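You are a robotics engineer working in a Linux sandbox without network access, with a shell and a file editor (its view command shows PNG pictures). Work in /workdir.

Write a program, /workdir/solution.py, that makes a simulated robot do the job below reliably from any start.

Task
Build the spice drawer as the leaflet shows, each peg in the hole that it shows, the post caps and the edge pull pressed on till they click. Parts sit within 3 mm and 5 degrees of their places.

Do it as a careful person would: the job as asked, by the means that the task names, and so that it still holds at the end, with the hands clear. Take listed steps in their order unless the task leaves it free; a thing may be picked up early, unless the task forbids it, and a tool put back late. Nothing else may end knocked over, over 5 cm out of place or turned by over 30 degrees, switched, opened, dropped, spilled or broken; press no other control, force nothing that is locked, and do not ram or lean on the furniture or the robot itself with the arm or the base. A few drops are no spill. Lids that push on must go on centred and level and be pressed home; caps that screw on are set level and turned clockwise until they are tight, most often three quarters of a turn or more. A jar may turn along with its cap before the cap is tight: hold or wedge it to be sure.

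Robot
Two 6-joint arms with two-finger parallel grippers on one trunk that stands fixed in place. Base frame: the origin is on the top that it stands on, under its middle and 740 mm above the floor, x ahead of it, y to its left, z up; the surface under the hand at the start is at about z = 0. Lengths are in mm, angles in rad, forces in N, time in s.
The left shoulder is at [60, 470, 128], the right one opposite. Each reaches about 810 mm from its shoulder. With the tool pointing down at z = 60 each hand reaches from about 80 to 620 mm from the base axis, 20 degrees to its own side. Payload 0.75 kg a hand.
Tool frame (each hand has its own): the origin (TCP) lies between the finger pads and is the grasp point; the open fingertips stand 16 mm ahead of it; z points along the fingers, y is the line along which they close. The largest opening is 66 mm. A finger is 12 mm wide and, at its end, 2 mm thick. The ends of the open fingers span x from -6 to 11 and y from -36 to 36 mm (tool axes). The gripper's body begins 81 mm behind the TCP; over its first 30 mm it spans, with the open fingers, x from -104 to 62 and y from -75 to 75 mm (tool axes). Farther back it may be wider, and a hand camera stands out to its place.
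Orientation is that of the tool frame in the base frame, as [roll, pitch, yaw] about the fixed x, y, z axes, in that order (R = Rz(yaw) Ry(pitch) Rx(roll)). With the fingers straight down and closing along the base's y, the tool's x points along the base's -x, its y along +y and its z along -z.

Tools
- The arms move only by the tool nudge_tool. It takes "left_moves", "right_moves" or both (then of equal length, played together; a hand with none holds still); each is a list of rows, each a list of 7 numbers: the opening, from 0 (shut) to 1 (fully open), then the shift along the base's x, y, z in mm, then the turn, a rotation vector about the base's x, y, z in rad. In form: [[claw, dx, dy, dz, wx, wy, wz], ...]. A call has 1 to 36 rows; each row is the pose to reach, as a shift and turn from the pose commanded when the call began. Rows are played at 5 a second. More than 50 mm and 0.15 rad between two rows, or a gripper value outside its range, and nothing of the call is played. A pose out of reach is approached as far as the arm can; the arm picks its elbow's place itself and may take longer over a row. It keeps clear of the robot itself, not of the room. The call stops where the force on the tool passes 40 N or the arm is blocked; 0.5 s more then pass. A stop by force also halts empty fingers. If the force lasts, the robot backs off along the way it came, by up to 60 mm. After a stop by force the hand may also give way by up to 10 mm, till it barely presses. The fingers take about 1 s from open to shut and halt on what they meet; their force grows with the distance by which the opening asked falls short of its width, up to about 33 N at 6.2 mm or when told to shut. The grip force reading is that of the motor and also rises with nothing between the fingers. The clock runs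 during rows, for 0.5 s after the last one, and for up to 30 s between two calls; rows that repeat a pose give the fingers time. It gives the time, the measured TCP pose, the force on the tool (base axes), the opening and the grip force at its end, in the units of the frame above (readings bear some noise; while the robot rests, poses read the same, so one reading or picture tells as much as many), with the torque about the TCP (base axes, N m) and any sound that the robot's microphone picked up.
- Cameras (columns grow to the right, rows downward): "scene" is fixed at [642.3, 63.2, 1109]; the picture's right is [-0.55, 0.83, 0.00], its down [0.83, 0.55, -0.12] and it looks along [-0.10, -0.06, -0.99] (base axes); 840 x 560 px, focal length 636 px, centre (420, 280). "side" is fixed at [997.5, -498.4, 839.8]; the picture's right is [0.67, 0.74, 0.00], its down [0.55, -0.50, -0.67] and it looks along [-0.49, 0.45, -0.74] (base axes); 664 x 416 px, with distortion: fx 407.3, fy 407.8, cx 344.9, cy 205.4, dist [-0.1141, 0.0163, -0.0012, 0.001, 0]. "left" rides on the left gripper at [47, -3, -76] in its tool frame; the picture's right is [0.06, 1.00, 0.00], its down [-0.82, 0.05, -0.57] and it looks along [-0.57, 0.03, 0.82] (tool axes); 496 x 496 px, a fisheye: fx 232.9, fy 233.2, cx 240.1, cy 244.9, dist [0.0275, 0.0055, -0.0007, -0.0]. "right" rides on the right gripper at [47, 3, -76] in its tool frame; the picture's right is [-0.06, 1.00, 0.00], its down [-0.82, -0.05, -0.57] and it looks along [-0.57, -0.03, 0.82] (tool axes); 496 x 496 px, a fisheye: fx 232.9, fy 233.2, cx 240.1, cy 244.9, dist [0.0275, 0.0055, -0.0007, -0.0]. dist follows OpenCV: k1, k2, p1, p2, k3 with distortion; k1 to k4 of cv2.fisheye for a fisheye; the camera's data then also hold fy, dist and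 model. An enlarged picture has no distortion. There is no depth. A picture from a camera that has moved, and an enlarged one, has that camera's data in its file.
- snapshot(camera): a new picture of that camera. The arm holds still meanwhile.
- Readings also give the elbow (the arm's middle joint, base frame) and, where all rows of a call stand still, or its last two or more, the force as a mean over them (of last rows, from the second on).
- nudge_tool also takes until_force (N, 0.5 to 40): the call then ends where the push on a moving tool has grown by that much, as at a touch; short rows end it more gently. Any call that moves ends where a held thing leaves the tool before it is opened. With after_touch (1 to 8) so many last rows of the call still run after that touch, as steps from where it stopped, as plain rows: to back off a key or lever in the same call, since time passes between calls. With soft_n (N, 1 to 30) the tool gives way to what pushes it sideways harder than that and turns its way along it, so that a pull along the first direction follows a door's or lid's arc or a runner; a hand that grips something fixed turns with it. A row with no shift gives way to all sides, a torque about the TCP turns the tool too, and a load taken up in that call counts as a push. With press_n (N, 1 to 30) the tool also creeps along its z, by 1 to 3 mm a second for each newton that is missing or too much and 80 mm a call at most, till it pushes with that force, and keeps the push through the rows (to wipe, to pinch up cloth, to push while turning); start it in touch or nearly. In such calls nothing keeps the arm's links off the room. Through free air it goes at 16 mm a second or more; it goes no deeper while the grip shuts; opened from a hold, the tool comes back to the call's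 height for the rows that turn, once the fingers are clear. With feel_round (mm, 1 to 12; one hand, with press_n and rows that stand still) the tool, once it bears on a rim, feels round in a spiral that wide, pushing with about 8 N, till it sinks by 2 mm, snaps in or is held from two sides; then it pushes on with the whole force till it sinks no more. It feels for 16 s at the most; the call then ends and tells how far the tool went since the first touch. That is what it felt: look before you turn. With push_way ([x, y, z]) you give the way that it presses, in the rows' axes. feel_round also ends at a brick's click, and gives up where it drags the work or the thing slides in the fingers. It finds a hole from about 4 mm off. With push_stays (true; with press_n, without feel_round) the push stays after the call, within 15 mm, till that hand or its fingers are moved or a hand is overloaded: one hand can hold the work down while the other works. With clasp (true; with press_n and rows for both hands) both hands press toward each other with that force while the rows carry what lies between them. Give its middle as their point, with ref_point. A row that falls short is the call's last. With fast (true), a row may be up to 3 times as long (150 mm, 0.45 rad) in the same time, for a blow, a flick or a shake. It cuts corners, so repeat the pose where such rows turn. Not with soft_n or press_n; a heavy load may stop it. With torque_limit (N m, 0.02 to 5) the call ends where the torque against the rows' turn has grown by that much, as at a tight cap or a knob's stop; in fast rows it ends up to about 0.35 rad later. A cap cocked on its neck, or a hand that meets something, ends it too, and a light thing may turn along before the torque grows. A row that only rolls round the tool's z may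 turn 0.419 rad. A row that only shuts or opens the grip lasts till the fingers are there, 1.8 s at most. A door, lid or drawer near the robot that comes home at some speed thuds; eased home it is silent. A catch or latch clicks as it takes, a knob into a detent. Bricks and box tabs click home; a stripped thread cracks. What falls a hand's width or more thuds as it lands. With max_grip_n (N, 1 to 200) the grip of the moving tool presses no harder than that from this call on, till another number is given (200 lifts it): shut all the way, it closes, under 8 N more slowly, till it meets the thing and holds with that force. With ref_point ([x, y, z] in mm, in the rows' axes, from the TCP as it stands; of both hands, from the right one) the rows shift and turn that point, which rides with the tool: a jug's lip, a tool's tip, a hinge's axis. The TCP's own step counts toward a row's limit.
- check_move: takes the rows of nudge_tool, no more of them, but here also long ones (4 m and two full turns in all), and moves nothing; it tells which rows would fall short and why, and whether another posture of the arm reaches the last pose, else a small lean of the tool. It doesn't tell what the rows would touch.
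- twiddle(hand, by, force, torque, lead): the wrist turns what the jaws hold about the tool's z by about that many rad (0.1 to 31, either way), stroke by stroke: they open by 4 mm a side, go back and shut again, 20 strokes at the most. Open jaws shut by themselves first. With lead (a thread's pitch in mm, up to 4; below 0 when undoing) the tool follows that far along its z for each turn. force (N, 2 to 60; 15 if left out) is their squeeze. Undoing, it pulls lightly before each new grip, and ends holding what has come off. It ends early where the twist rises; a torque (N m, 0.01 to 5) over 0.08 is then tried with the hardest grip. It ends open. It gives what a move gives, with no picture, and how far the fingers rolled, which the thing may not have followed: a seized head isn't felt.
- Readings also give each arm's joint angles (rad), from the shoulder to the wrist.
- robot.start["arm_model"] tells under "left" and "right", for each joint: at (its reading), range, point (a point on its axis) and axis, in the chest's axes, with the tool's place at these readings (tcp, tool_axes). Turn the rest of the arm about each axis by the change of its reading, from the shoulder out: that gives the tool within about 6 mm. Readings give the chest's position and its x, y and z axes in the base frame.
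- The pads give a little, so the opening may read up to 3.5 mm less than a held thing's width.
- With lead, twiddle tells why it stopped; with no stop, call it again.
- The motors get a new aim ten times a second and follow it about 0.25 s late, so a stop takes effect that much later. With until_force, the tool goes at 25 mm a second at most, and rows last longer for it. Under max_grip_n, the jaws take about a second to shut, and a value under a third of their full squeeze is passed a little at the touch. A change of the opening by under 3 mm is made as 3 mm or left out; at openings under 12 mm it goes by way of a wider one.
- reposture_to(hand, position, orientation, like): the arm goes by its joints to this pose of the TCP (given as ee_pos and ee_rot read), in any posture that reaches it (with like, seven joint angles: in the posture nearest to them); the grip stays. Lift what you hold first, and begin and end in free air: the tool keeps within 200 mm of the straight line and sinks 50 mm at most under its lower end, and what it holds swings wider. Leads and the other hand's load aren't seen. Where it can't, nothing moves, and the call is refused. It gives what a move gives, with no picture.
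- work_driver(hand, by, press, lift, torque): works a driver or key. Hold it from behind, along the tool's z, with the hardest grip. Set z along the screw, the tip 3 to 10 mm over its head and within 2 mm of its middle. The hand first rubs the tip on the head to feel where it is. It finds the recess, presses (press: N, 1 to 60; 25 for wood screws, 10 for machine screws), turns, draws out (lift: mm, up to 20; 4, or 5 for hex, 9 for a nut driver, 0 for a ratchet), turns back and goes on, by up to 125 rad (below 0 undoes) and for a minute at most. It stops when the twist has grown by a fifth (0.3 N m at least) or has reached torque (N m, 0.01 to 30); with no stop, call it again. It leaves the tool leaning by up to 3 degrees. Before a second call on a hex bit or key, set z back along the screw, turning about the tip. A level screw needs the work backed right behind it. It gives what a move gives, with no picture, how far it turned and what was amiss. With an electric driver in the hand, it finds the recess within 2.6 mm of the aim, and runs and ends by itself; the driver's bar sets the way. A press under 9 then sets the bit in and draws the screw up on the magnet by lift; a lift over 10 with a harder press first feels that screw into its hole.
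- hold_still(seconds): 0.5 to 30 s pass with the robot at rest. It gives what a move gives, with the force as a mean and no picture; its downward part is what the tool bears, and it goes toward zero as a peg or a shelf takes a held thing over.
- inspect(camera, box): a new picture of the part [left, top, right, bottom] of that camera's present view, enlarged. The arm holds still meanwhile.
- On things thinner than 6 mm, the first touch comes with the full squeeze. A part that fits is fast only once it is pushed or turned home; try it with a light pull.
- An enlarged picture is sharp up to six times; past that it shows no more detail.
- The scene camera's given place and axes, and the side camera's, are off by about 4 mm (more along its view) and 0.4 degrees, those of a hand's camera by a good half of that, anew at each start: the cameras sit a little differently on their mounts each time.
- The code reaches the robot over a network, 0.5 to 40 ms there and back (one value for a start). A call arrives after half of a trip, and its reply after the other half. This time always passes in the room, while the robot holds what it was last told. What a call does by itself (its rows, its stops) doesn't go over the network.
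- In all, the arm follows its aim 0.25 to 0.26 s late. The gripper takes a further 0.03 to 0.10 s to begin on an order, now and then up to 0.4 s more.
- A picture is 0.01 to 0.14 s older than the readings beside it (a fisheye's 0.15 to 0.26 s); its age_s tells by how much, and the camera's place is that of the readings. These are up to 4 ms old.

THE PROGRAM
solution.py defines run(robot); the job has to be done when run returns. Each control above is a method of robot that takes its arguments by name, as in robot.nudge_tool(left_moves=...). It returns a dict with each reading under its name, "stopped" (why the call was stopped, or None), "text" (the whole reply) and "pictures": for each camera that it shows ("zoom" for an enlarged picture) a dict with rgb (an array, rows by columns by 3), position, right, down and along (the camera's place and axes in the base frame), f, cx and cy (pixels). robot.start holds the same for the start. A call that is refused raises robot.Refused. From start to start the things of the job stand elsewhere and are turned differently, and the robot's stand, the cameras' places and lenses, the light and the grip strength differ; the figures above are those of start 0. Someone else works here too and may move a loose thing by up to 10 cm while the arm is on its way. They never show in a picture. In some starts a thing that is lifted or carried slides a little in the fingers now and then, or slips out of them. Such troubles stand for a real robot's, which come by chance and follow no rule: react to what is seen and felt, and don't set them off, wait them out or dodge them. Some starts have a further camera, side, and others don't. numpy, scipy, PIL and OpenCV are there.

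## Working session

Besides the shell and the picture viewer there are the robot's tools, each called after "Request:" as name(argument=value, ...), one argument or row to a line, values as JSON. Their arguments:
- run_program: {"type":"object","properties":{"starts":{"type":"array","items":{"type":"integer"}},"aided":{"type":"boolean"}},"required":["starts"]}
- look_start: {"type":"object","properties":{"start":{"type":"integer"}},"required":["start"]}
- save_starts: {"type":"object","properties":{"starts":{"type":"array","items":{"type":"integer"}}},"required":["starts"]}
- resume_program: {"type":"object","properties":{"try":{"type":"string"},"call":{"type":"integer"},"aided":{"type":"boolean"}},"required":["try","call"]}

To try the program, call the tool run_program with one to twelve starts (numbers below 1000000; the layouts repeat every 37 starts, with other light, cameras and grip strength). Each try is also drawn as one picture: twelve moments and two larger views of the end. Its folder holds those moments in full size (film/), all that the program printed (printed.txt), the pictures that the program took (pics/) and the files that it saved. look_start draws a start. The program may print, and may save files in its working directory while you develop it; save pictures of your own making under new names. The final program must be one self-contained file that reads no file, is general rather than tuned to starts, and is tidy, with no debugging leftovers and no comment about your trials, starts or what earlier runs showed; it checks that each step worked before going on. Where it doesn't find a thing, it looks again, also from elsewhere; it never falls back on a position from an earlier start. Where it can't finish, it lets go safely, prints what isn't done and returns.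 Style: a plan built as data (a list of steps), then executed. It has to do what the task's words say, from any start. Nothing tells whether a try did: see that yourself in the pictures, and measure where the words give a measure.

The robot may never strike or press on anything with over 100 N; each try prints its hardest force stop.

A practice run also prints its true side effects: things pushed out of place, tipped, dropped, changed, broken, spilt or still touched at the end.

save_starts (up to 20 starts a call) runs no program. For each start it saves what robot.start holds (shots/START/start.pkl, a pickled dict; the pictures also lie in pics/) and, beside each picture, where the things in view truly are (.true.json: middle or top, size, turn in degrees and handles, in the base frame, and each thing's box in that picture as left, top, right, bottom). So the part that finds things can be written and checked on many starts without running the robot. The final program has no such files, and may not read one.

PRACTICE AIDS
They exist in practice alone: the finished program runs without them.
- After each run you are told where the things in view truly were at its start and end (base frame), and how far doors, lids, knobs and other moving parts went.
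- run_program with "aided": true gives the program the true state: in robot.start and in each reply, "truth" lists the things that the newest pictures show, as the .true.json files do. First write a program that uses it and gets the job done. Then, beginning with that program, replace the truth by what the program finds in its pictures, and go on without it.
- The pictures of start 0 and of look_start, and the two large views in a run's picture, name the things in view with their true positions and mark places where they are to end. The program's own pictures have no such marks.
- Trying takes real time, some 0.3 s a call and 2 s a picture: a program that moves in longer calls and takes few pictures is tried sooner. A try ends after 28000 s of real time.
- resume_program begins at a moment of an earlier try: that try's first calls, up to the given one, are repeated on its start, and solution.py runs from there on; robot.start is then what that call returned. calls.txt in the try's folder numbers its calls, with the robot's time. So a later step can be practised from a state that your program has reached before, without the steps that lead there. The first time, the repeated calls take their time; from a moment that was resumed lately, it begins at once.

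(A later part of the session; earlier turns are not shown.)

```bash
cd /workdir; cat src/main.py src/devhooks.py exp/run.py; cat src/survey.py
```

```text
# ---------------------------------------------------------------- the job

ATTEMPTS = 6


@dataclass
class Chore:
    """A step that fits no part."""
    aim: str
    action: object
    done: bool = False

    def __str__(self):
        return self.aim

    def do(self, cell):
        self.action(cell)
        self.done = True


def plan(holes):
    """The leaflet's steps; places are in the frame of the drawer bottom, with x to its front."""
    corners = [at(108, -128), at(108, 128, 0, 90), at(-108, -128, 0, -90), at(-108, 128, 0, 180)]
    uprights = [Step(PEG_KIND, at(x, y), push_in, (11.2,)) for x, y in holes] + [Step(POST_KIND, corner, push_in, (13.7,)) for corner in corners]
    rest = [Step(RIBBED_KIND, at(0, -128), slide_in, (80,)),
            Step(PLAIN_KIND, at(0, 128), slide_in, (80,)),
            Step(FRONT_KIND, at(108, 0, 0, 90), slide_in, (80,)),
            Step(BACK_KIND, at(-108, 0, 0, -90), slide_in, (80,)),
            Step(LONG_KIND, at(-2.5, 0, 0, 180), slide_in, (70, 52), drop=10),
            *[Step(SHORT_KIND, at(x, -64, 0, 90), slide_in, (70, 53), drop=10) for x in (-35, 35)],
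            *[Step(CAP_KIND, shifted(corner, UP * POST_HEIGHT), cap_on, (8,), dip=10 * DEG) for corner in corners],
            Step(PULL_KIND, at(108, 0, NOTCH_HEIGHT), pull_on, (10,), dip=5 * DEG)]
    return [*uprights, Chore("the drawer within reach", lambda cell: bring_within_reach(cell, rest)), *rest, Chore("a last look", look_round)]


def take_stock(cell):
    """Finds everything on the table and calibrates the arms; gives the holes for the pegs."""
    clear_the_view(cell)
    cell.board = seek(cell, BOTTOM_KIND, find_board)
    seek(cell, LEAFLET_KIND, find_leaflet)
    seek(cell, RACK_KIND, find_holder, RACK_TOP, 3)
    seek(cell, TRAY_KIND, find_holder, TRAY_TOP, 8)
    look_round(cell)
    for arm in cell.arms:
        insist(cell, calibrate, arm)
    for kind in STOCK:
        if cell.lacks(kind):
            seek(cell, kind, find_part)
    return seek(cell, LEAFLET_KIND, read_leaflet)


def withdraw(cell):
    """Takes the strain off the arms and brings them out of the way, with what they still hold."""
    for arm in cell.arms:
        arm.relax()
        if arm.load and not arm.holds:
            cell.forget(arm.load)
            arm.load = None
        if not arm.load and arm.width > 66 * arm.claw + 2:
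            arm.grip(arm.width + RELEASE_SPREAD, rows=2)
        cell.back_off(arm)
    cell.park()


def insist(cell, action, *more):
    """Tries an action till it works, taking stock anew after each trouble."""
    for attempt in range(1, ATTEMPTS + 1):
        try:
            if attempt > 1:
                withdraw(cell)
                look_round(cell)
            return action(cell, *more)
        except Trouble as trouble:
            log('TROUBLE', trouble, 'call', CALLS[0])  #dev
            if attempt == ATTEMPTS:
                raise
            print(f"Trying again, as {trouble}.")


def advance(cell, steps):
    """Does the first step that isn't done; that may be an earlier one whose part has come loose."""
    step = next(step for step in steps if not step.done)
    if any(arm.load and arm.load.kind is not getattr(step, "kind", None) for arm in cell.arms):
        let_go(cell)
    try:
        step.do(cell)
    except NoWay:
        let_go(cell)
        bring_within_reach(cell, [s for s in steps if isinstance(s, Step)])
        raise


def let_go(cell):
    withdraw(cell)
    for arm in cell.arms:
        if arm.load:
            set_down(cell, arm)
    cell.park()


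def run(robot):
    cell, steps = Cell(robot), None
    try:
        steps = plan(take_stock(cell))
        for _ in range(len(steps) + ATTEMPTS):
            if not all(step.done for step in steps):
                insist(cell, advance, steps)
    except Trouble as trouble:
        print(f"Stopped, as {trouble}.")
        try:
            let_go(cell)
        except Trouble as more:
            print(f"The hands couldn't be cleared, as {more}.")
    undone = ["the whole drawer"] if steps is None else [str(step) for step in steps if not step.done]
    print("Not done: " + "; ".join(undone) if undone else "The spice drawer is built.")

import pickle, os, time, traceback
np.set_printoptions(precision=1, suppress=True, linewidth=220)
LOG=open(os.environ.get('DEVLOG','log.txt'),'w'); T0=time.time(); CALLS=[0]; SHOT=[0]; PICDIR=os.environ.get('DEVPIC','seen'); os.makedirs(PICDIR,exist_ok=True)
TRUTH=[]
def log(*a): print(*a,file=LOG,flush=True)
def vec(T): d=as_vector(T); return np.r_[d[:3],d[3:]/DEG]
def called(name,arguments,reply):
    CALLS[0]+=1
    if reply.get('truth'): TRUTH[:]=reply['truth']
    extra=[l[:260] for l in reply['text'].split('\n') if l.strip() and not l.startswith(('left_','right_','time','chest','Picture','picture'))]
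    if name not in('snapshot','inspect') and (reply.get('stopped') or any(k in reply['text'] for k in('ound','click','thud'))): log('   !',CALLS[0],name,extra)
def overlay(sight,view,scale=1):
    im=np.ascontiguousarray((255*(view.rgb[...,::-1]/255.)**.7).astype(np.uint8))
    if scale!=1: im=cv2.resize(im,None,fx=scale,fy=scale,interpolation=cv2.INTER_CUBIC)
    for b in sight.bodies:
        if not b.used: continue
        P,D=sight.outline(b,view,6/scale)
        if not len(P): continue
        _,uv,n=sight.normals(b,view,P,D); pl,st=sight.steps(view,uv,n,3)
        for p,o in zip(uv,((st>FAINT*1.5)&(np.abs(pl)<1.3)).any(1)):
            q=np.round((p+.5)*scale-.5).astype(int); im[q[1]:q[1]+2,q[0]:q[0]+2]=(0,255,0) if o else (255,0,255)
    return im
def shown(tag,sight,bodies,free,cell):
    SHOT[0]+=1; ims=[overlay(sight,v,1 if v.width>600 or len(sight.views)>2 else 1.3) for v in sight.views]
    cv2.imwrite('%s/%03d.jpg'%(PICDIR,SHOT[0]),np.hstack(ims),[1,85])
    txt=[]
    for t,b in bodies.items():
        if isinstance(t,str):
            if b.sigma is not None: txt.append('cam%s %s'%(t[0],vec(inv(cell.eye(t))@b.T)))
        elif b.used and t is None: txt.append('%.2f/%d %s'%(b.score,b.count,vec(b.T)))
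        elif b.used and b.count:
            s='%s %.2f/%d'%(t.kind.name.split()[0],b.score,b.count)
            if t not in free and t.kind is not BOTTOM_KIND and (b.score>.4 or b.count<40): continue
            if t in free:
                before=inv(t.holder.camera_in_tool)@t.local if b.carrier else t.T; s+=' %s'%vec(inv(before@b.pivot)@b.T@b.pivot)
                s+=truly(t,b.placed)
            txt.append(s)
    log('  #%d'%SHOT[0],tag,*txt)
KINDS={k.name:k for k in list(globals().values()) if isinstance(k,Kind)}
ARM_KEYS='mount error sightings bias aim meant aim_known trim push lead claw load_width'.split()
def snapshot_state(cell):
    def ref(h): return None if h is None else h.hand if isinstance(h,Arm) else cell.things.index(h)
    return dict(things=[(t.kind.name,t.local,ref(t.holder),t.fitted) for t in cell.things],board=ref(cell.board),scene=cell.scene,wood=cell.wood,home=cell.home,calls=CALLS[0],
        now={k:v for k,v in cell.link.now.items() if k not in('pictures','text','arm_model','truth')},
        lenses={k:dict(v.__dict__,cache={},rgb=None) for k,v in cell.link.lenses.items()},
        arms={h:dict({k:getattr(a,k) for k in ARM_KEYS},load=ref(a.load)) for h,a in zip(SIDE,cell.arms)})
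def checkpoint(cell,tag,**extra):
    pickle.dump(dict(snapshot_state(cell),extra=extra),open('cp_%s.pkl'%tag,'wb'))
    log('== checkpoint',tag,'call',CALLS[0],'robot time',cell.link.now['time'],'real %.0f'%(time.time()-T0),'cpu %.0f'%time.process_time())
def dump(cell,views,free,used,offsets):
    if os.environ.get('DEVLOG'): return
    import hashlib; ix=cell.things.index
    pickle.dump(dict(snapshot_state(cell),views=[dict(v.__dict__,cache={},rgb=hashlib.md5(np.ascontiguousarray(v.rgb).tobytes()).hexdigest()) for v in views],
        free={ix(t):s for t,s in free.items()},used=[ix(t) for t in used],offsets=next((k for k,v in globals().items() if v is offsets and v is not None),None)),open('%s/%03d.pkl'%(PICDIR,SHOT[0]+1),'wb'))
def restore(robot,path):
    d=pickle.load(open(path,'rb')); cell=Cell.__new__(Cell); L=cell.link=Link.__new__(Link); L.robot=robot; L.now=dict(robot.start if robot else d['now']); L.lenses={}
    for k,v in d['lenses'].items(): L.lenses[k]=View.__new__(View); L.lenses[k].__dict__.update(v)
    cell.arms=[Arm(L,h) for h in SIDE]; arms=dict(zip(SIDE,cell.arms)); cell.arms[0].other,cell.arms[1].other=cell.arms[::-1]; cell.scene,cell.wood,cell.random=d['scene'],d['wood'],np.random.default_rng(0); CALLS[0]=d['calls']
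    cell.things=[Thing(KINDS[k],T) for k,T,_,_ in d['things']]
    def ref(h): return None if h is None else arms[h] if isinstance(h,str) else cell.things[h]
    for t,(_,_,h,f) in zip(cell.things,d['things']): t.holder,t.fitted=ref(h),f
    for h,a in arms.items(): a.__dict__.update(d['arms'][h]); a.load=ref(a.load)
    cell.board=ref(d['board']); cell.home=d.get('home',cell.board.T); cell.last_views=[]
    if not isinstance(cell.wood,dict): cell.wood={'scene':cell.wood}
    return cell,d.get('extra',d)
MISSES=[]
def missed(arm,miss):
    d=(jacobian(arm.meant)@miss)[:3]; MISSES.append((arm.hand,arm.load.kind.name if arm.load else '',arm.meant,miss,arm.trim,d))
    if norm(d)>3.5: log('   miss',arm.hand[0],d,(miss*1e3).round())
def truly(t,W):
    same=[x for x in TRUTH if t.kind.name in x['name']]
    if not same: return ''
    m=apply(W,t.kind.shape.middle); x=min(same,key=lambda x:norm(x['centre']-m))
    return ' err%s'%(m-x['centre'])

def run(robot):
    try:
        if RESUME: cell,extra=restore(robot,RESUME); holes,first=extra['holes'],extra['next']
        else:
            cell=Cell(robot); holes=take_stock(cell); first=0; checkpoint(cell,'00',holes=holes,next=0)
            log('holes',holes); log('things',*[(t.kind.name,apply(t.T,t.kind.shape.middle)) for t in cell.things if t.kind in (PEG_KIND,FRONT_KIND)])
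        steps=plan(holes)
        for step in steps[:first]:
            if isinstance(step,Step): step.part=min([t for t in cell.things if t.kind is step.kind and t.fitted],key=lambda t:gap(t.local,step.place)[0])
            else: step.done=True
        def first_undone(): return next((i for i,s in enumerate(steps) if not s.done),99)
        for _ in range(30):
            i=first_undone()
            if i>=LAST: break
            log('STEP',i,steps[i])
            insist(cell,advance,steps)
            checkpoint(cell,'%02d'%first_undone(),holes=holes,next=first_undone())
        print('reached',first_undone())
    except Exception: log(traceback.format_exc()); print(traceback.format_exc()[-300:])
    pickle.dump(MISSES,open('misses.pkl','wb'))


# ---------------------------------------------------------------- taking stock

LEAFLET_LEAN = rot_y(-29.5 * DEG)
IN_RACK = [(BACK_KIND, at(-100, 0, 0, -90)), (RIBBED_KIND, at(-50, 0, 0, -90)), (PLAIN_KIND, at(0, 0, 0, 90)), (LONG_KIND, at(50, 0, 0, 90)),
           (SHORT_KIND, at(100, -75, 0, 90)), (SHORT_KIND, at(100, 75, 0, 90)), (FRONT_KIND, at(-150, 0, 0, 90))]
ON_TRAY = ([(CAP_KIND, at(40, y, 8.1)) for y in TRAY_ROW] + [(POST_KIND, at(-100, y)) for y in TRAY_ROW]
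           + [(PULL_KIND, at(105, 0, 17.2))] + [(PEG_KIND, at(-30, y)) for y in TRAY_ROW])
PLACES = {RACK_KIND: IN_RACK, TRAY_KIND: ON_TRAY}
STOCK = [kind for kind, _ in IN_RACK + ON_TRAY]
LOOKOUTS = [((400, 400, 300), -2.0, 0.1), ((470, 330, 250), -1.2, 0.0), ((400, 440, 250), 0.3, -0.2)]
ON_A_TOP = (8, 8, 0.01, 0.01, 0.01, 3)


def clear_the_view(cell):
    """Lifts each arm from the shoulder and swings it to its own side."""
    for arm in cell.arms:
        q = arm.read_joints()
        reach = norm(arm.T[:2, 3] - arm.base[:2])
        arm.swing(q - [0, max(0.02, (350 - arm.T[2, 3]) / reach), 0, 0, 0, 0], PARKED[arm.hand])
        arm.renew_aim()


def lookouts(cell):
    """Names one camera after another, with the arms placed anew for each view of the table."""
    cell.park()
    yield "scene"
    for arm in cell.arms:
        for point, heading, pitch in LOOKOUTS:
            cell.travel(arm, tool_pose(np.multiply(point, (1, arm.side, 1)), arm.side * heading, pitch))
            yield from ("scene", arm.hand)
        cell.park(arm)


def seek(cell, kind, finder, *more):
    """Looks from one place after another till the finder gives something."""
    for camera in lookouts(cell):
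        found = finder(cell, camera, cell.link.picture(camera), kind, *more)
        if found is not None:
            cell.park()
            return found
    raise Trouble(f"the {kind.name} wasn't found")


def unexplained(cell, camera, view, colour):
    """How much each pixel looks like the colour, leaving out the robot, the known parts and the leaflet."""
    sight, bodies = cell.sight([view])
    known = np.zeros((view.height, view.width), np.uint8)
    for body in set(sight.bodies) - {bodies[t] for t in cell.fixtures}:
        paint(known, view, SAME, body.shape, sight.in_camera(body, view))
    return likeness(view.tint - cell.wood.get(camera, cell.wood["scene"]), colour) * (1 - cv2.dilate(known, np.ones((3, 3))))


def best_fit(cell, camera, shape, poses, sigma, pivot=None, but=()):
    """Of rough poses of a shape, the one that fits a close-up best, as a body. The things in but hide nothing."""
    found = []
    for T in poses:
        view = cell.link.close_up(camera, cell.eye(camera), apply(T, shape.corners), 4.0)
        sight, bodies = cell.sight([view])
        body = Body(shape, T, sigma, pivot=inv(T) @ pose(apply(T, shape.middle)) if pivot is None else pivot)
        sight.bodies = [b for b in sight.bodies if b not in [bodies[t] for t in but]] + [body]
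        sight.best_of(body, sight.search(body, offset_grid((9, 1), (9, 1), 0, 0, 0, (4, 1)), view, [body], slack=3) + [body.T])
        shown('fit ' + camera, sight, {None: body}, [None], cell)  #dev
        found.append(body)
    return max(found, key=lambda body: body.score * ramp(body.count, 0, 25), default=Body(shape, SAME))


def find_board(cell, camera, view, kind):
    """Finds the drawer bottom, and sets the scene camera's pose right by it."""
    board = Body(BOTTOM, spot_board(view, cell.eye(camera)), (20, 20, 0.01, 0.01, 0.01, 5))
    Sight({view: Body(None, cell.eye(camera))}, [board]).refine((5, 3))
    scene = Body(None, cell.scene, (4, 4, 8, 0.4, 0.4, 0.4))
    close = cell.link.close_up("scene", cell.scene, apply(board.T, BOTTOM.corners))
    if Sight({close: scene}, [board]).refine((12, 6, 3, 2)) < WELL_SEEN:
        return None
    cell.scene, cell.home, cell.wood["scene"] = scene.T, board.T, wood_tint(close, scene.T, board.T)
    return cell.add(kind, board.T)


def follow(cell, fixture):
    """Looks where a fixture stands now, with all that is on it, as it may have been pushed; gives how far it has gone."""
    before, corners = fixture.T, fixture.corners
    things = [t for t in cell.things if fixture in (t, t.holder)]
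    group = Group([(t.kind.shape, inv(before) @ t.T) for t in things])
    body = best_fit(cell, "scene", group, [before], ON_A_TOP, SAME, things)
    if body.score < 0.8 * fixture.score or gap(body.T, before)[0] > 5:
        view, rough = cell.link.picture("scene"), Body(group, before)
        poses = Sight({view: Body(None, cell.scene)}, [rough]).search(rough, offset_grid((111, 3), (111, 3), 0, 0, 0, (30, 1.5)), view, [rough])
        body = best_fit(cell, "scene", group, poses + [body.T], ON_A_TOP, SAME, things)
    log('  follow', fixture.kind.name, '%.2f' % body.score, vec(inv(before) @ body.T), 'from home %s' % vec(inv(cell.home) @ body.T) if fixture is cell.board else '')  #dev
    if body.score > SEEN:
        fixture.put(body.T)
        fixture.score = body.score
    elif fixture is cell.board:
        raise Trouble("the drawer bottom wasn't found again")
    return np.abs(corners - fixture.corners).max()


def find_leaflet(cell, camera, view, kind):
    rough = spot(view, cell.eye(camera), unexplained(cell, camera, view, kind.colour), LEAFLET, turned([LEAFLET_LEAN], range(-15, 16, 3)), 2)
    sheet = best_fit(cell, camera, LEAFLET, [T for _, T in rough], (15, 15, 0.5, 0.2, 1, 3), inv(LEAFLET_LEAN))
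    return cell.add(kind, sheet.T) if sheet.score > SEEN else None


def read_leaflet(cell, camera, view, kind):
    """Gives the holes that the leaflet shows for the pegs."""
    sheet = cell.loose(kind)[0].T
    drawing = apply(sheet, [(0, y, z) for y in (70, 185) for z in (0, 100)])
    return read_drawing(cell.link.close_up(camera, cell.eye(camera), drawing), cell.eye(camera), sheet)


def find_holder(cell, camera, view, kind, top, marks):
    """Finds the rack or the tray by the first few parts on it."""
    places = PLACES[kind]
    group = Group([(k.shape, T) for k, T in places[:marks]])
    like = unexplained(cell, camera, view, places[0][0].colour)
    rough = spot(view, cell.eye(camera), like, group, turned([at(0, 0, top)], range(-24, 25, 3)), 3)
    body = best_fit(cell, camera, Group([(group, SAME), (kind.shape, SAME)]), [T for score, T in rough if score > 0.7 * rough[0][0]], ON_A_TOP)
    return cell.add(kind, body.T) if body.score > SEEN else None


def turn_about_if_wrong(cell, part, views):
    """Turns a ribbed panel end for end in the mind if the pictures clearly show its ribs so; says whether they did."""
    ribs = Shape([b for b in part.kind.shape.boxes if b[1, 2] == RIB_HEIGHT])
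    middle = apply(part.T, part.kind.shape.middle * (1, 0, 1))
    ways, evidence = [part.T, turned_about(part.T, middle, np.pi * max(part.T[:3, 1:3].T, key=lambda axis: abs(axis[2])))], []
    for T in ways:
        part.put(T, part.holder)
        sight, _ = cell.sight(views)
        sight.bodies.append(Body(ribs, T, (0.5, 0.5, 0.5, 0.1, 0.1, 0.1)))
        sight.refine((5, 3))
        evidence.append((sight.bodies[-1].score - 0.3) * sight.bodies[-1].count)
    log('  ribs', part.kind.name, np.array(evidence))  #dev
    wrong = evidence[1] > evidence[0] + 10
    part.put(ways[int(wrong)], part.holder)
    return wrong


def find_part(cell, camera, view, kind):
    """Looks all over the table for one more part of a kind, in each way that it can rest."""
    eye, stances = cell.eye(camera), []
    for rest in kind.rests:
        stances += turned([rest], range(0, 360 // (len(kind.turns) if abs(rest[2, 2]) > 0.9 else 1), 4 if kind.long else 15))
    like = unexplained(cell, camera, view, kind.colour)
    rough = spot(view, eye, like if kind.long else without_long_patches(view, eye, like, 140), kind.shape, stances, 5, level=cell.level)
    body = best_fit(cell, camera, kind.shape, [T for score, T in rough if score > max(0.2, 0.7 * rough[0][0])], (8, 8, 1, 3, 3, 4))
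    if body.score * ramp(body.count, 0, 25) < 0.5:
        return None
    ray, corners = apply(body.T, kind.shape.middle) - eye[:3, 3], apply(body.T, kind.shape.corners)
    part = cell.add(kind, shifted(body.T, -ray / ray[2] * min(p[2] - cell.level(p, 4) for p in corners)))
    if kind in RIBBED_KINDS:
        turn_about_if_wrong(cell, part, [cell.link.close_up(camera, eye, around(apply(part.T, kind.shape.middle), 45), 5.0)])
    return part


def check_parts(cell):
    """Looks for each part where it was last, and in the empty places of the tray and the rack; forgets those that aren't there."""
    for fixture in cell.fixtures:
        for kind, place in PLACES.get(fixture.kind, ()):
            if cell.lacks(kind) and all(gap(fixture.T @ place, t.T)[0] > 15 for t in cell.things if t.kind is kind):
                cell.add(kind, fixture.T @ place, fixture)
    parts = [t for t in cell.things if t.kind in STOCK and not isinstance(t.holder, Arm)]
    while parts:
        near = [t for t in parts if t.holder is parts[0].holder and gap(t.T, parts[0].T)[0] < 350]
        bodies = cell.from_above({part: (1, 1, 0.2, 0.3, 0.3, 1) for part in near})
        for part in near:
            parts.remove(part)
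            if bodies[part].score < (GONE if part.fitted else SEEN) and bodies[part].count > 5:
                cell.forget(part)
            elif not part.fitted:
                part.put(bodies[part].T, part.holder)


def look_round(cell):
    """Takes stock of the fixtures and the parts from above."""
    for fixture in cell.fixtures:
        follow(cell, fixture)
    check_parts(cell)
    for kind in STOCK:
        if cell.lacks(kind):
            find_part(cell, "scene", cell.link.picture("scene"), kind)


def sight_board(cell, arm):
    """Has a hand look at the drawer bottom and the tray, and learn from it where it truly is."""
    view = cell.link.picture(arm.hand)
    sight, bodies = cell.sight([view], (), [t for t in cell.things if t.kind in (BOTTOM_KIND, TRAY_KIND, PEG_KIND)], (15, 15, 15, 4, 4, 4))
    camera, seen = bodies[arm.hand], [b for b in sight.bodies if b.used]
    grid = offset_grid(0, 0, (8, 8), (4, 0.7), (4, 0.7), (3, 1)) if arm.sightings else offset_grid(0, 0, (15, 15), (11, 1), (11, 1), (8, 2))
    share = sight.best_of(camera, sight.search(camera, grid, view, seen, slack=3, keep=3 if arm.sightings else 8) + [camera.T], (12, 8, 4, 2))
    shown('cal', sight, bodies, [], cell)  #dev
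    if share > 0.5:
        before = arm.camera  #dev
        arm.learn(camera.T, camera.spread)
        cell.wood[arm.hand] = wood_tint(view, camera.T, cell.board.T)
        log('  cal %.2f' % share, vec(inv(before) @ camera.T), vec(inv(arm.camera) @ camera.T))  #dev


def sight_fingers(cell, arm):
    """Has a hand look at its own open fingers, to learn where its camera sits."""
    view = cell.link.picture(arm.hand)
    mount, fingers = Body(None, arm.mount, (2.3, 2.3, 2.3, 0.1, 0.1, 0.1)), Body(OPEN_FINGERS, SAME)
    sight = Sight({view: mount}, [fingers])
    if sight.best_of(mount, sight.search(mount, offset_grid((6, 0.7), (6, 0.7), (6, 1.5), 0, 0, 0), view, [fingers], slack=1), (4, 3, 2)) > 0.7:
        log('mount', as_vector(inv(arm.mount) @ mount.T), fingers.score)  #dev
        arm.mount = mount.T


def calibrate(cell, arm):
    """Learns how an arm's readings err, from looks at the drawer bottom from a few sides."""
    side, arm.error, arm.sightings = arm.side, np.zeros(15), []
    for offset, heading, pitch in [((10, 110, 190), -0.6, 0.45), ((-30, 60, 140), -1.4, 0.6), ((40, 110, 120), -0.3, 0.8), ((20, 60, 110), -0.9, 0.75)]:
        T = tool_pose(cell.board.T[:3, 3] + np.multiply(offset, (1, side, 1)), side * heading, pitch)
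        while arm.posture(T)[2] < 0.95:
            T = shifted(T, (-5, 5 * side, 0))
        cell.travel(arm, T)
        if not arm.sightings:
            sight_fingers(cell, arm)
        sight_board(cell, arm)
    cell.park(arm)
    if follow(cell, cell.board) > 3 or len(arm.sightings) < 2:
        raise Trouble(f"the {arm.hand} hand didn't get a steady view of the drawer bottom")
```

```bash
cd /workdir; cat src/fit.py src/find.py; cat see.py rp.py dev.py sub.py
```

```text
# ---------------------------------------------------------------- fitting shapes to pictures

class Body:
    """A shape or a camera at a pose, which is in the frame of its carrier if it rides with a camera.
    sigma, if given, frees the pose in a fit: its spread along and about the axes of pivot."""

    def __init__(self, shape, T, sigma=None, used=True, pivot=SAME, carrier=None):
        self.shape, self.T, self.used, self.pivot, self.carrier = shape, squared_up(T), used, squared_up(pivot), carrier
        self.sigma = None if sigma is None else np.r_[sigma[:3], np.array(sigma[3:]) * DEG]
        self.score, self.count, self.spread = 0.0, 0, None

    @property
    def placed(self):
        return self.T if self.carrier is None else self.carrier.T @ self.T

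    def moved(self, d):
        return squared_up(self.T @ self.pivot @ small_pose(d) @ inv(self.pivot))

    def offset(self, start):
        return as_vector(inv(start @ self.pivot) @ self.T @ self.pivot)


class Sight:
    """Pictures, each with the body that stands for its camera, and the bodies in them."""

    def __init__(self, views, bodies):
        self.views, self.bodies, self.cameras = views, bodies, list(dict.fromkeys(views.values()))

    @property
    def free(self):
        return [b for b in self.cameras + self.bodies if b.sigma is not None]

    def in_camera(self, body, view):
        return inv(self.views[view].T) @ body.placed

    def outline(self, body, view, spacing=4.0):
        """The body's edge points that this view should show, and their directions, in the body's frame."""
        C = self.in_camera(body, view)
        edges = body.shape.edges(inv(C)[:3, 3])
        X, D = apply(C, edges.points), edges.directions
        uv = view.project(X)
        along = norm(view.project(X + 0.5 * D @ C[:3, :3].T) - uv) * 2
        keep = view.inside(uv, 4) & (X[:, 2] > 10) & (along * norm(X) > 0.15 * view.f)
        keep &= (np.arange(len(X)) * 0.618034) % 1 < along * edges.spacing / spacing
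        P, D, X = (edges.points + edges.inset)[keep], D[keep], X[keep]
        seen = np.ones(len(P), bool)
        for other in self.bodies:
            if seen.any():
                B = inv(self.in_camera(other, view))
                seen[seen] = ~other.shape.hides(B[:3, 3], apply(B, X[seen]))
        return P[seen], D[seen]

    def normals(self, body, view, P, D):
        C = self.in_camera(body, view)
        X = apply(C, P)
        uv = view.project(X)
        t = view.project(X + 0.2 * D @ C[:3, :3].T) - uv
        t /= np.maximum(norm(t)[:, None], 1e-9)
        return X, uv, np.c_[-t[:, 1], t[:, 0]]

    @staticmethod
    def steps(view, uv, n, reach):
        """For each point the three clearest steps in colour across its edge: offsets in pixels and strengths."""
        s = np.arange(-reach - 2, reach + 2.1, 0.5 if reach < 5 else 1.0)
        t = np.c_[n[:, 1], -n[:, 0]]
        spots = uv[:, None, None] + s[None, :, None, None] * n[:, None, None] + np.array([-2, 0, 2])[None, None, :, None] * t[:, None, None]
        profile = sample(view.smooth(0.9), spots).mean(2)
        k = int(round(1 / (s[1] - s[0])))
        g = np.linalg.norm(profile[:, 2 * k:] - profile[:, :-2 * k], axis=2)
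        a, b, c = g[:, :-2], g[:, 1:-1], g[:, 2:]
        peak = np.where((b > a) & (b >= c), b, 0)
        place = s[k + 1:-k - 1] + (s[1] - s[0]) * 0.5 * (a - c) / np.minimum(a - 2 * b + c, -1e-9) * (peak > 0)
        best = np.argsort(-peak, 1)[:, :3]
        return np.take_along_axis(place, best, 1), np.take_along_axis(peak, best, 1)

    def matches(self, reach):
        """For each used body in each view: its edge points, their pixels and normals, and the steps near them."""
        for body, view in itertools.product([b for b in self.bodies if b.used], self.views):
            P, D = self.outline(body, view)
            if len(P):
                _, uv, n = self.normals(body, view, P, D)
                yield (body, view, P, uv, n) + self.steps(view, uv, n, reach)

    def refine(self, reaches=(10, 6, 3, 2), starts=None):
        """Moves the free poses till the edges lie on the steps in the pictures; gives the share that does."""
        free = self.free
        starts = starts or [b.T.copy() for b in free]
        slot = {b: slice(6 * i, 6 * i + 6) for i, b in enumerate(free)}
        prior = np.concatenate([1 / b.sigma ** 2 for b in free])
        for reach in reaches:
            matches = list(self.matches(reach))
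            for width in (0.6 * reach, 0.45 * reach, 0.35 * reach):
                H = np.diag(prior)
                g = -prior * np.concatenate([b.offset(s) for b, s in zip(free, starts)])
                for body, view, P, uv, n, place, strength in matches:
                    X = apply(self.in_camera(body, view), P)
                    now = view.project(X)
                    miss = place - ((now - uv) * n).sum(1)[:, None]
                    like = ramp(strength, FAINT, CLEAR) * (1 + np.minimum(strength, 0.3)) / (1 + (miss / width) ** 2) ** 2
                    pick = like.argmax(1)[:, None]
                    w, r = np.take_along_axis(like, pick, 1)[:, 0], np.take_along_axis(miss, pick, 1)[:, 0]
                    G = np.stack([((view.project(X + 0.05 * e) - now) * n).sum(1) / 0.05 for e in np.eye(3)], 1)
                    w /= (PIXEL_NOISE ** 2 + (SHAPE_NOISE * norm(G)) ** 2) * (3 + len(P) / INDEPENDENT_EDGES)
                    J = np.zeros((len(P), len(prior)))
                    for mover, sign in ((body, 1), (body.carrier, 1), (self.views[view], -1)):
                        if mover in slot:
                            F = self.in_camera(mover, view) @ mover.pivot
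                            A = sign * G @ F[:3, :3]
                            J[:, slot[mover]] += np.c_[A, np.cross(apply(inv(F), X), A)]
                    H += (J.T * w) @ J
                    g += (J.T * w) @ r
                step = np.linalg.solve(H, g)
                for b in free:
                    b.T = b.moved(step[slot[b]])
        for b in free:
            b.spread = np.linalg.inv(H)[slot[b], slot[b]]
        return self.rate()

    def rate(self):
        """Gives each body the share of its edge points that lie on a step, and returns that share over all.
        Cameras that show a fair number of points count alike."""
        tally = np.zeros((len(self.bodies), len(self.cameras), 2))
        for body, view, P, _, _, place, strength in self.matches(3):
            hits = (ramp(strength, FAINT, CLEAR) * np.exp(-(place / 1.5) ** 2)).max(1)
            tally[self.bodies.index(body), self.cameras.index(self.views[view])] += hits.sum(), len(P)

        def share(hits, counts):
            return (hits / np.maximum(counts, 100)).sum() / max(np.minimum(counts / 100, 1).sum(), 1e-9)

        for body, (hits, counts) in zip(self.bodies, tally.transpose(0, 2, 1)):
            body.score, body.count = share(hits, counts), counts.sum()
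        return share(*tally.sum(0).T)

    def search(self, mover, offsets, view, bodies, slack=2, keep=3):
        """The few poses of mover, out of many offsets from its pose, at which the bodies' edges lie best on the picture's."""
        X, bins = [], []
        for body in bodies:
            P, D = self.outline(body, view, 6.0)
            x, _, n = self.normals(body, view, P, D)
            X.append(x)
            bins.append(np.round(np.arctan2(n[:, 1], n[:, 0]) / (np.pi / 8)).astype(int) % 8)
        X, bins = np.vstack(X), np.concatenate(bins)
        if len(X) < 8:
            return []
        some = np.linspace(0, len(X) - 1, min(len(X), 260)).astype(int)
        X, bins, maps = X[some], bins[some], edge_maps(view, slack)
        R, t = Rotation.from_rotvec(offsets[:, 3:]).as_matrix(), offsets[:, :3]
        if mover is self.views[view]:
            R, t = R.transpose(0, 2, 1), -np.einsum("nji,nj->ni", R, t)
        F = self.in_camera(mover, view) @ mover.pivot
        Y = apply(inv(F), X)
        score = np.zeros(len(offsets))
        for i in range(0, len(offsets), 1500):
            Z = Y @ R[i:i + 1500].transpose(0, 2, 1) + t[i:i + 1500, None]
            uv = np.round(view.project(apply(F, Z))).astype(int)
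            value = maps[bins, np.clip(uv[..., 1], 0, view.height - 1), np.clip(uv[..., 0], 0, view.width - 1)]
            score[i:i + 1500] = np.where(view.inside(uv), value, 0.15).mean(1)
        scale = np.maximum(np.abs(offsets).max(0), 1e-9)
        score *= 1 - 0.08 * ((offsets / scale) ** 2).max(1)
        found, centre = [], view.project(X[::10])
        for i in np.argsort(-score)[:300]:
            flow = view.project(apply(F, Y[::10] @ R[i].T + t[i])) - centre
            if all(np.abs(flow - other).max() > 3 * slack + 2 for _, other in found):
                found.append((mover.moved(offsets[i]), flow))
                if len(found) == keep:
                    break
        return [T for T, _ in found]

    def best_of(self, mover, poses, reaches=(8, 4, 2)):
        """Refines from each of the poses for mover and keeps the likeliest outcome; gives its share of edges on steps."""
        free = self.free
        starts, best = [b.T.copy() for b in free], None
        for T in poses or [mover.T]:
            for b, s in zip(free, starts):
                b.T = s.copy()
            mover.T = T.copy()
            merit = self.refine(reaches, starts) - 0.02 * sum(np.log1p((b.offset(s) / b.sigma) ** 2).sum() for b, s in zip(free, starts))
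            if best is None or merit > best[0]:
                best = merit, [(b.T, b.spread) for b in free]
        for b, (T, spread) in zip(free, best[1]):
            b.T, b.spread = T, spread
        return self.rate()

    def only(self, mover, bodies, poses):
        """As best_of, but freeing the mover alone and going by these bodies alone; its own pose is tried too."""
        everything = self.cameras + self.bodies
        before = [(b.sigma, b.used) for b in everything]
        for b in everything:
            b.sigma, b.used = b.sigma if b is mover else None, b in bodies
        share = self.best_of(mover, poses + [mover.T], (6, 3, 2))
        for b, state in zip(everything, before):
            b.sigma, b.used = state
        return share


FAINT, CLEAR, PIXEL_NOISE, SHAPE_NOISE, INDEPENDENT_EDGES = 0.02, 0.07, 0.5, 0.12, 10


def edge_maps(view, slack):
    """For eight directions, how clear an edge facing that way is within slack pixels of each pixel."""
    key = ("edges", slack)
    if key not in view.cache:
        image = view.smooth(1.1)
        gx, gy = cv2.Sobel(image, cv2.CV_32F, 1, 0, ksize=1), cv2.Sobel(image, cv2.CV_32F, 0, 1, ksize=1)
        xx, xy, yy = (gx * gx).sum(2), (gx * gy).sum(2), (gy * gy).sum(2)
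        disc = cv2.getStructuringElement(cv2.MORPH_ELLIPSE, (2 * slack + 1, 2 * slack + 1))
        maps = []
        for a in np.arange(8) * np.pi / 8:
            c, s = np.float32(np.cos(a)), np.float32(np.sin(a))
            across = np.sqrt(np.maximum(c * c * xx + 2 * c * s * xy + s * s * yy, 0))
            along = np.sqrt(np.maximum(s * s * xx - 2 * c * s * xy + c * c * yy, 0))
            clear = np.clip((across - 2 * along - FAINT) / (1.5 * CLEAR), 0, 1)
            maps.append(cv2.GaussianBlur(cv2.dilate(clear, disc), (0, 0), 0.4 * slack + 0.3))
        view.cache[key] = np.array(maps)
    return view.cache[key]


def offset_grid(*axes):
    """All offsets on a grid; each axis is 0 or (reach, step), in mm for the first three and degrees for the rest."""
    ticks = [np.zeros(1) if a == 0 else np.arange(-np.ceil(a[0] / a[1]), np.ceil(a[0] / a[1]) + 0.5) * a[1] for a in axes]
    return np.stack(np.meshgrid(*ticks), -1).reshape(-1, 6) * [1, 1, 1, DEG, DEG, DEG]


# ---------------------------------------------------------------- finding things in a whole picture

def likeness(tint, colour):
    """How much each pixel, with its tint taken against that of the drawer bottom, looks like a colour."""
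    red, blue, light = tint[..., 0], tint[..., 1], tint[..., 2]
    shade = np.minimum(light, 0)
    if colour == "green":
        return ramp(-red, 0.3, 0.5)
    if colour == "oak":
        return ramp(red + 0.09 * shade, 0.02, 0.07) * ramp(light, -1.3, -0.9)
    if colour in ("yellow", "brass"):
        return ramp(0.13 * shade - blue, *((0.08, 0.16) if colour == "yellow" else (0.25, 0.4)))
    plain = ramp(blue - red, 0.15, 0.3) * ramp(red, -0.4, -0.3)
    return plain if colour == "black" else plain * ramp(light, -1.3, -0.9)


def wood_tint(view, camera, board):
    P = [(x, y, 0) for x in range(-90, 91, 10) for y in range(-110, 111, 10)]
    uv = view.project(apply(inv(camera) @ board, P))
    return np.median(sample(view.tint, uv[view.inside(uv)]), 0)


def paint(canvas, view, camera, shape, T, origin=(0, 0), value=1):
    for hull in shape.hulls:
        X = apply(inv(camera) @ T, hull)
        if X[:, 2].min() > 1:
            uv = np.clip(view.project(X) - origin, -2e4, 2e4)
            cv2.fillConvexPoly(canvas, np.round(cv2.convexHull(uv.astype(np.float32)) * 16).astype(np.int32), value, shift=4)
    return canvas


def without_long_patches(view, camera, like, most):
    """Leaves out the patches that reach farther than most across the table, such as tape on the floor."""
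    _, patches, boxes, _ = cv2.connectedComponentsWithStats((like > 0.3).astype(np.uint8))
    long = [norm(view.on_level(camera, b[:2], 0) - view.on_level(camera, b[:2] + b[2:4], 0)) > most for b in boxes]
    return like * ~np.array(long)[patches]


def spot(view, camera, like, shape, stances, keep=6, step=110.0, level=lambda place: 0.0):
    """The poses, best first, at which the shape's silhouette covers what looks like it and its surroundings don't."""
    margin = max(view.width, view.height)
    like = np.pad(like.astype(np.float32) - 0.3, margin)
    found, back = [], inv(camera)
    for seed in [np.array([x, y, 0.0]) for x in np.arange(150, 760, step) for y in np.arange(-605, 610, step)]:
        X = apply(back, seed + apply(stances[0], shape.middle) * UP)
        if X[2] < 40 or not view.inside(view.project(X), -20):
            continue
        scale = view.f / np.linalg.norm(X)
        reach, rim = int(0.65 * step * scale) + 2, int(4 * scale) + 2
        for stance in stances:
            T = shifted(stance, seed - apply(stance, shape.middle) * [1, 1, 0])
            uv = view.project(apply(back @ T, shape.corners))
            low, high = np.floor(uv.min(0)).astype(int) - rim - 1, np.ceil(uv.max(0)).astype(int) + rim + 2
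            a, b = low - reach + margin, high + reach + margin
            if a.min() < 0 or b[0] > like.shape[1] or b[1] > like.shape[0]:
                continue
            window = like[a[1]:b[1], a[0]:b[0]]
            inner = paint(np.zeros((high - low)[::-1], np.uint8), view, camera, shape, T, low)
            if (window > 0.2).sum() < 0.25 * inner.sum():
                continue
            outer = cv2.dilate(inner, np.ones((2 * rim + 1,) * 2, np.uint8)) - inner
            match = cv2.matchTemplate(window, (inner / max(inner.sum(), 1) - outer / max(outer.sum(), 1)).astype(np.float32), cv2.TM_CCORR)
            _, score, _, peak = cv2.minMaxLoc(match)
            middle = apply(T, shape.middle)
            pixel = view.project(apply(back, middle)) + peak - reach
            floor = level(view.on_level(camera, pixel, middle[2]))
            found.append((score, shifted(T, view.on_level(camera, pixel, middle[2] + floor) - middle)))
    chosen = []
    for score, T in sorted(found, key=lambda f: -f[0]):
        if all(np.abs(apply(T, shape.corners) - apply(other, shape.corners)).max() > 25 for _, other in chosen):
            chosen.append((score, T))
            if len(chosen) == keep:
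                break
    return chosen


def turned(rests, degrees):
    return [rot_z(a * DEG) @ rest for rest in rests for a in degrees]


def spot_board(view, camera):
    """The rough pose of the drawer bottom, from its pattern of holes."""
    xs, ys = np.arange(50, 900, 2.0), np.arange(-600, 600, 2.0)
    plan, seen = plan_view(view, camera, SAME, xs, ys, BOARD_TOP)
    grey = np.log(plan.sum(2, dtype=np.float32) + 60)
    darker = cv2.morphologyEx(grey, cv2.MORPH_BLACKHAT, cv2.getStructuringElement(cv2.MORPH_ELLIPSE, (11, 11)))
    spots = np.clip(cv2.GaussianBlur(darker, (0, 0), 1.0), 0, 0.35) * seen
    between = [(x + 22, y) for x, y in HOLES] + [(x, y - 17) for x, y in HOLES]
    marks = [(x, y, 1.0) for x, y in HOLES] + [(x, y, 1.5) for x, y in SOCKETS] + [(x, y, -0.6) for x, y in between]
    best, m = (-1.0, None), 90
    for yaw in np.arange(-60, 61, 1.5) * DEG:
        score = np.zeros((len(xs) - 2 * m, len(ys) - 2 * m), np.float32)
        for x, y, weight in marks:
            i, j = np.round(rot_z(yaw)[:2, :2] @ [x, y] / 2).astype(int) + m
            score += weight * spots[i:i + score.shape[0], j:j + score.shape[1]]
        i, j = np.unravel_index(score.argmax(), score.shape)
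        if score[i, j] > best[0]:
            best = score[i, j], at(xs[i + m], ys[j + m], BOARD_TOP, yaw / DEG)
    return best[1]


def read_drawing(view, camera, leaflet):
    """The holes in which the leaflet's view from above shows pegs, or None if it can't be made out."""
    step, scale = 0.3, 0.264
    sheet = leaflet @ rot_y(np.pi / 2)
    downs, acrosses = np.arange(-120, 20, step), np.arange(40, 220, step)
    flat = np.log(plan_view(view, camera, sheet, downs, acrosses)[0].astype(np.float32) + 4)
    light = cv2.blur(flat.mean(2), (13, 13))
    offsets = np.round(np.array(SOCKETS) * scale / step).astype(int)
    m = np.abs(offsets).max() + 10
    darkest = np.max([light[m + i:i - m, m + j:j - m] for i, j in offsets], 0)
    middle = np.array(np.unravel_index(darkest.argmin(), darkest.shape)) + m
    caps = []
    for i, j in middle + offsets:
        near = cv2.blur(flat.mean(2), (19, 19))[i - 9:i + 10, j - 9:j + 10]
        caps.append(np.array(np.unravel_index(near.argmin(), near.shape)) + [i - 9, j - 9])
    warp = cv2.getPerspectiveTransform(np.float32(SOCKETS), np.float32(caps))
    cells = cv2.perspectiveTransform(np.float32([HOLES]), warp)[0]
    green = sample(cv2.GaussianBlur(flat[..., 1] - flat[..., 0], (0, 0), 2.5), cells[:, ::-1])
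    order = np.argsort(-green)
    if green[order[3]] - green[order[4]] < 0.15:
        return None
    return [HOLES[i] for i in sorted(order[:4])]
import sys,cv2
from dev import sheet
run=sys.argv[1]; ns=[int(a) for a in sys.argv[2:]]
import glob
d=glob.glob('/workdir/runs/%s'%run)[0]
ims=[cv2.imread('%s/seen/%03d.jpg'%(d,n)) for n in ns]
sheet(ims,cols=1 if len(ims)<3 else 2,labels=ns)
im=cv2.imread('/workdir/v/a.jpg')
if im.shape[1]>1700: cv2.imwrite('/workdir/v/a.jpg',cv2.resize(im,None,fx=1700/im.shape[1],fy=1700/im.shape[1],interpolation=cv2.INTER_AREA))
"""offline replay of from_hand dumps"""
import os,sys,glob,hashlib,pickle,json
os.environ['DEVLOG']='/tmp/devlog.txt'; os.environ['DEVPIC']='/tmp/seen'
for _f in 'geo cam shapes fit find kinds plan arm cell survey carry work main devhooks'.split():
    exec(compile(open(f'/workdir/src/{_f}.py').read(),f'/workdir/src/{_f}.py','exec'))
np.set_printoptions(precision=1, suppress=True, linewidth=200)
def pic_index(run):
    f=run+'/index.pkl'
    if not os.path.exists(f):
        pickle.dump({hashlib.md5(np.ascontiguousarray(cv2.imread(p)[...,::-1]).tobytes()).hexdigest():p for p in glob.glob(run+'/pics/*.png')},open(f,'wb'))
    return pickle.load(open(f,'rb'))
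def case(run,n):
    run=glob.glob('/workdir/runs/%s*'%run)[0] if not os.path.isdir(run) else run
    cell,d=restore(None,'%s/seen/%03d.pkl'%(run,n)); ix=pic_index(run); views=[]
    for v in d['views']:
        w=View.__new__(View); w.camera=d.get('hand'); w.__dict__.update(v); w.rgb=np.ascontiguousarray(cv2.imread(ix[v['rgb']])[...,::-1]); views.append(w)
    T=cell.things
    cell.last_views=views
    return cell,list(zip(views[::2],views[1::2])),{T[i]:s for i,s in d['free'].items()},[T[i] for i in d['used']],globals().get(d.get('offsets'))
def cases(run): return sorted(int(os.path.basename(p)[:3]) for p in glob.glob('/workdir/runs/%s*/seen/*.pkl'%run))
def residuals(sight,body,view,reach=4):
    """edge points (body frame), outward-signed misses in mm, ok mask"""
    P,D=sight.outline(body,view,3); X,uv,n=sight.normals(body,view,P,D); pl,st=sight.steps(view,uv,n,reach)
    G=np.stack([((view.project(X+0.05*e)-uv)*n).sum(1)/0.05 for e in np.eye(3)],1)@sight.in_camera(body,view)[:3,:3]
    return P,D,G,pl,st
import os, json, pickle, glob, sys
for _f in ['geo','cam','shapes','fit','find','kinds','plan']:
    if os.path.exists(f'/workdir/src/{_f}.py'): exec(compile(open(f'/workdir/src/{_f}.py').read(),f'/workdir/src/{_f}.py','exec'))
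from mont import mont
np.set_printoptions(precision=2, suppress=True, linewidth=170)
def loadpic(f):
    p=json.load(open(f[:-4]+'.json')); p['rgb']=cv2.imread(f)[...,::-1].copy(); return p
def bgr(x): return np.ascontiguousarray(x[...,::-1])
def grid_plan(view,cam,frame,x0,x1,y0,y1,z,res,step=10):
    xs=np.arange(x0,x1,res); ys=np.arange(y0,y1,res)
    im=bgr(plan_view(view,cam,frame,xs,ys,z)[0])
    for x in np.arange(np.ceil(x0/step)*step,x1,step):
        r=int(round((x-x0)/res)); im[r,::4]=(255,255,0); cv2.putText(im,'%d'%x,(0,r),0,.35,(0,0,255),1)
    for y in np.arange(np.ceil(y0/step)*step,y1,step):
        c=int(round((y-y0)/res)); im[::4,c]=(255,255,0); cv2.putText(im,'%d'%y,(c,10),0,.35,(0,0,255),1)
    return im
def overlay(sight,view,scale=1,dots=True):
    im=bgr(view.rgb)
    if scale!=1: im=cv2.resize(im,None,fx=scale,fy=scale,interpolation=cv2.INTER_CUBIC)
    for b in sight.bodies:
        if not b.used: continue
        P,D=sight.outline(b,view,5/scale)
        if not len(P): continue
        _,uv,n=sight.normals(b,view,P,D); pl,st=sight.steps(view,uv,n,3)
        ok=((st>FAINT*1.5)&(np.abs(pl)<1.3)).any(1)
        for p,o in zip(uv,ok):
            q=np.round((p+.5)*scale-.5).astype(int)
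            if 0<=q[0]<im.shape[1] and 0<=q[1]<im.shape[0]: im[q[1],q[0]:q[0]+2]=im[q[1]:q[1]+2,q[0]][:1]=(0,255,0) if o else (255,0,255)
    return im
def mkview(d):
    v=View.__new__(View); v.__dict__.update(d); v.cache={}; return v
def load(run=None):
    run=run or sorted(glob.glob('/workdir/runs/*/data.pkl'))[-1][:-9]
    if not os.path.isdir(run): run=glob.glob(f'/workdir/runs/{run}_*')[0]
    S=pickle.load(open(run+'/data.pkl','rb'))
    for s in S:
        if 'view' in s: s['view']=mkview(s['view'])
    return S
def sheet(ims,out='v/a.jpg',cols=3,labels=None):
    h=max(i.shape[0] for i in ims); w=max(i.shape[1] for i in ims); rows=-(-len(ims)//cols)
    M=np.zeros((rows*h,cols*w,3),np.uint8)
    for k,i in enumerate(ims):
        r,c=divmod(k,cols); M[r*h:r*h+i.shape[0],c*w:c*w+i.shape[1]]=i
        if labels: cv2.putText(M,str(labels[k]),(c*w+3,r*h+i.shape[0]-6),0,.5,(0,255,255),1)
    cv2.imwrite('/workdir/'+out,M,[1,88])
def bright(im,g=.6): return (255*(im/255.)**g).astype(np.uint8)
def fit_params(make,p0,sights,iters=3,sig=1.0,reach=4):
    """make(p)->Shape; sights: list of (Sight, body). Coordinate-free Gauss-Newton over shape params by score sampling."""
    p=np.array(p0,float)
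    def score(p,ref=False):
        sh=make(*p); tot=0
        for S,b in sights:
            b.shape=sh
            if ref: S.refine((reach,2))
            for v in S.views:
                P,D=S.outline(b,v,2.0)
                if len(P):
                    pl,st=S.steps(v,*S.normals(b,v,P,D)[1:],3)
                    tot+=(np.clip(st/.1,0,1)*np.exp(-(pl/1.2)**2)).max(1).mean()
        return tot
    for it in range(iters):
        score(p,True)
        for k in range(len(p)):
            ds=np.arange(-10,11)*sig/10/(1+it); sc=[score(p+np.eye(len(p))[k]*d) for d in ds]
            p[k]+=ds[np.argmax(np.convolve(sc,[.25,.5,.25],'same'))]
        print(p,score(p,True))
    return p
def truth(s):
    D=[]
    for f in glob.glob(f'/workdir/shots/{s}/pics/*.true.json'):
        for t in json.load(open(f))['things']:
            if not any(t['name']==u['name'] and t['centre']==u['centre'] for u in D): D.append(t)
    return D
SURVEY=[0,1,3,4,8,13,20,21,23,29,35,36]
class Fake:
    """Scene pictures of a survey run; enlargements are cut from its tiles."""
    def __init__(s,start,run='018'):
        d=f'/workdir/runs/{run}_start{start}/pics/'; s.p=loadpic(sorted(glob.glob(d+'*_scene.png'))[-1])
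        t=[cv2.imread(f)[...,::-1] for f in sorted(glob.glob(d+'*_zoom.png'))]
        s.big=np.vstack([np.hstack(t[4*i:4*i+4]) for i in range(4)]); s.k=s.big.shape[1]/s.p['rgb'].shape[1]
        s.hands={h:loadpic(sorted(glob.glob(d+f'*_{h}.png'))[-1]) for h in ('left','right')}
    def picture(s,camera,box=None):
        if camera!='scene': return View(s.hands[camera])
        if box is None: return View(s.p)
        l,t,r,b=[int(round(x)) for x in box]; h,w=s.p['rgb'].shape[:2]; z=w/(r-l); m=s.k/z
        M=np.array([[m,0,l*s.k+.5*m-.5],[0,m,t*s.k+.5*m-.5]])
        src=cv2.GaussianBlur(s.big,(0,0),.4*m) if m>1.2 else s.big
        rgb=cv2.warpAffine(src,M,(w,h),flags=cv2.INTER_CUBIC|cv2.WARP_INVERSE_MAP)
        return View(dict(s.p,rgb=rgb,f=s.p['f']*z,cx=(s.p['cx']-l)*z,cy=(s.p['cy']-t)*z))
def sub(f,a,b,n=1):
    f='/workdir/src/'+f+'.py'; s=open(f).read(); assert a in s,(f,a); open(f,'w').write(s.replace(a,b) if n==0 else s.replace(a,b,n))
def cut(f,a,b,new):
    f='/workdir/src/'+f+'.py'; s=open(f).read(); i=s.index(a); j=s.index(b,i) if b else len(s); open(f,'w').write(s[:i]+new+s[j:])
```

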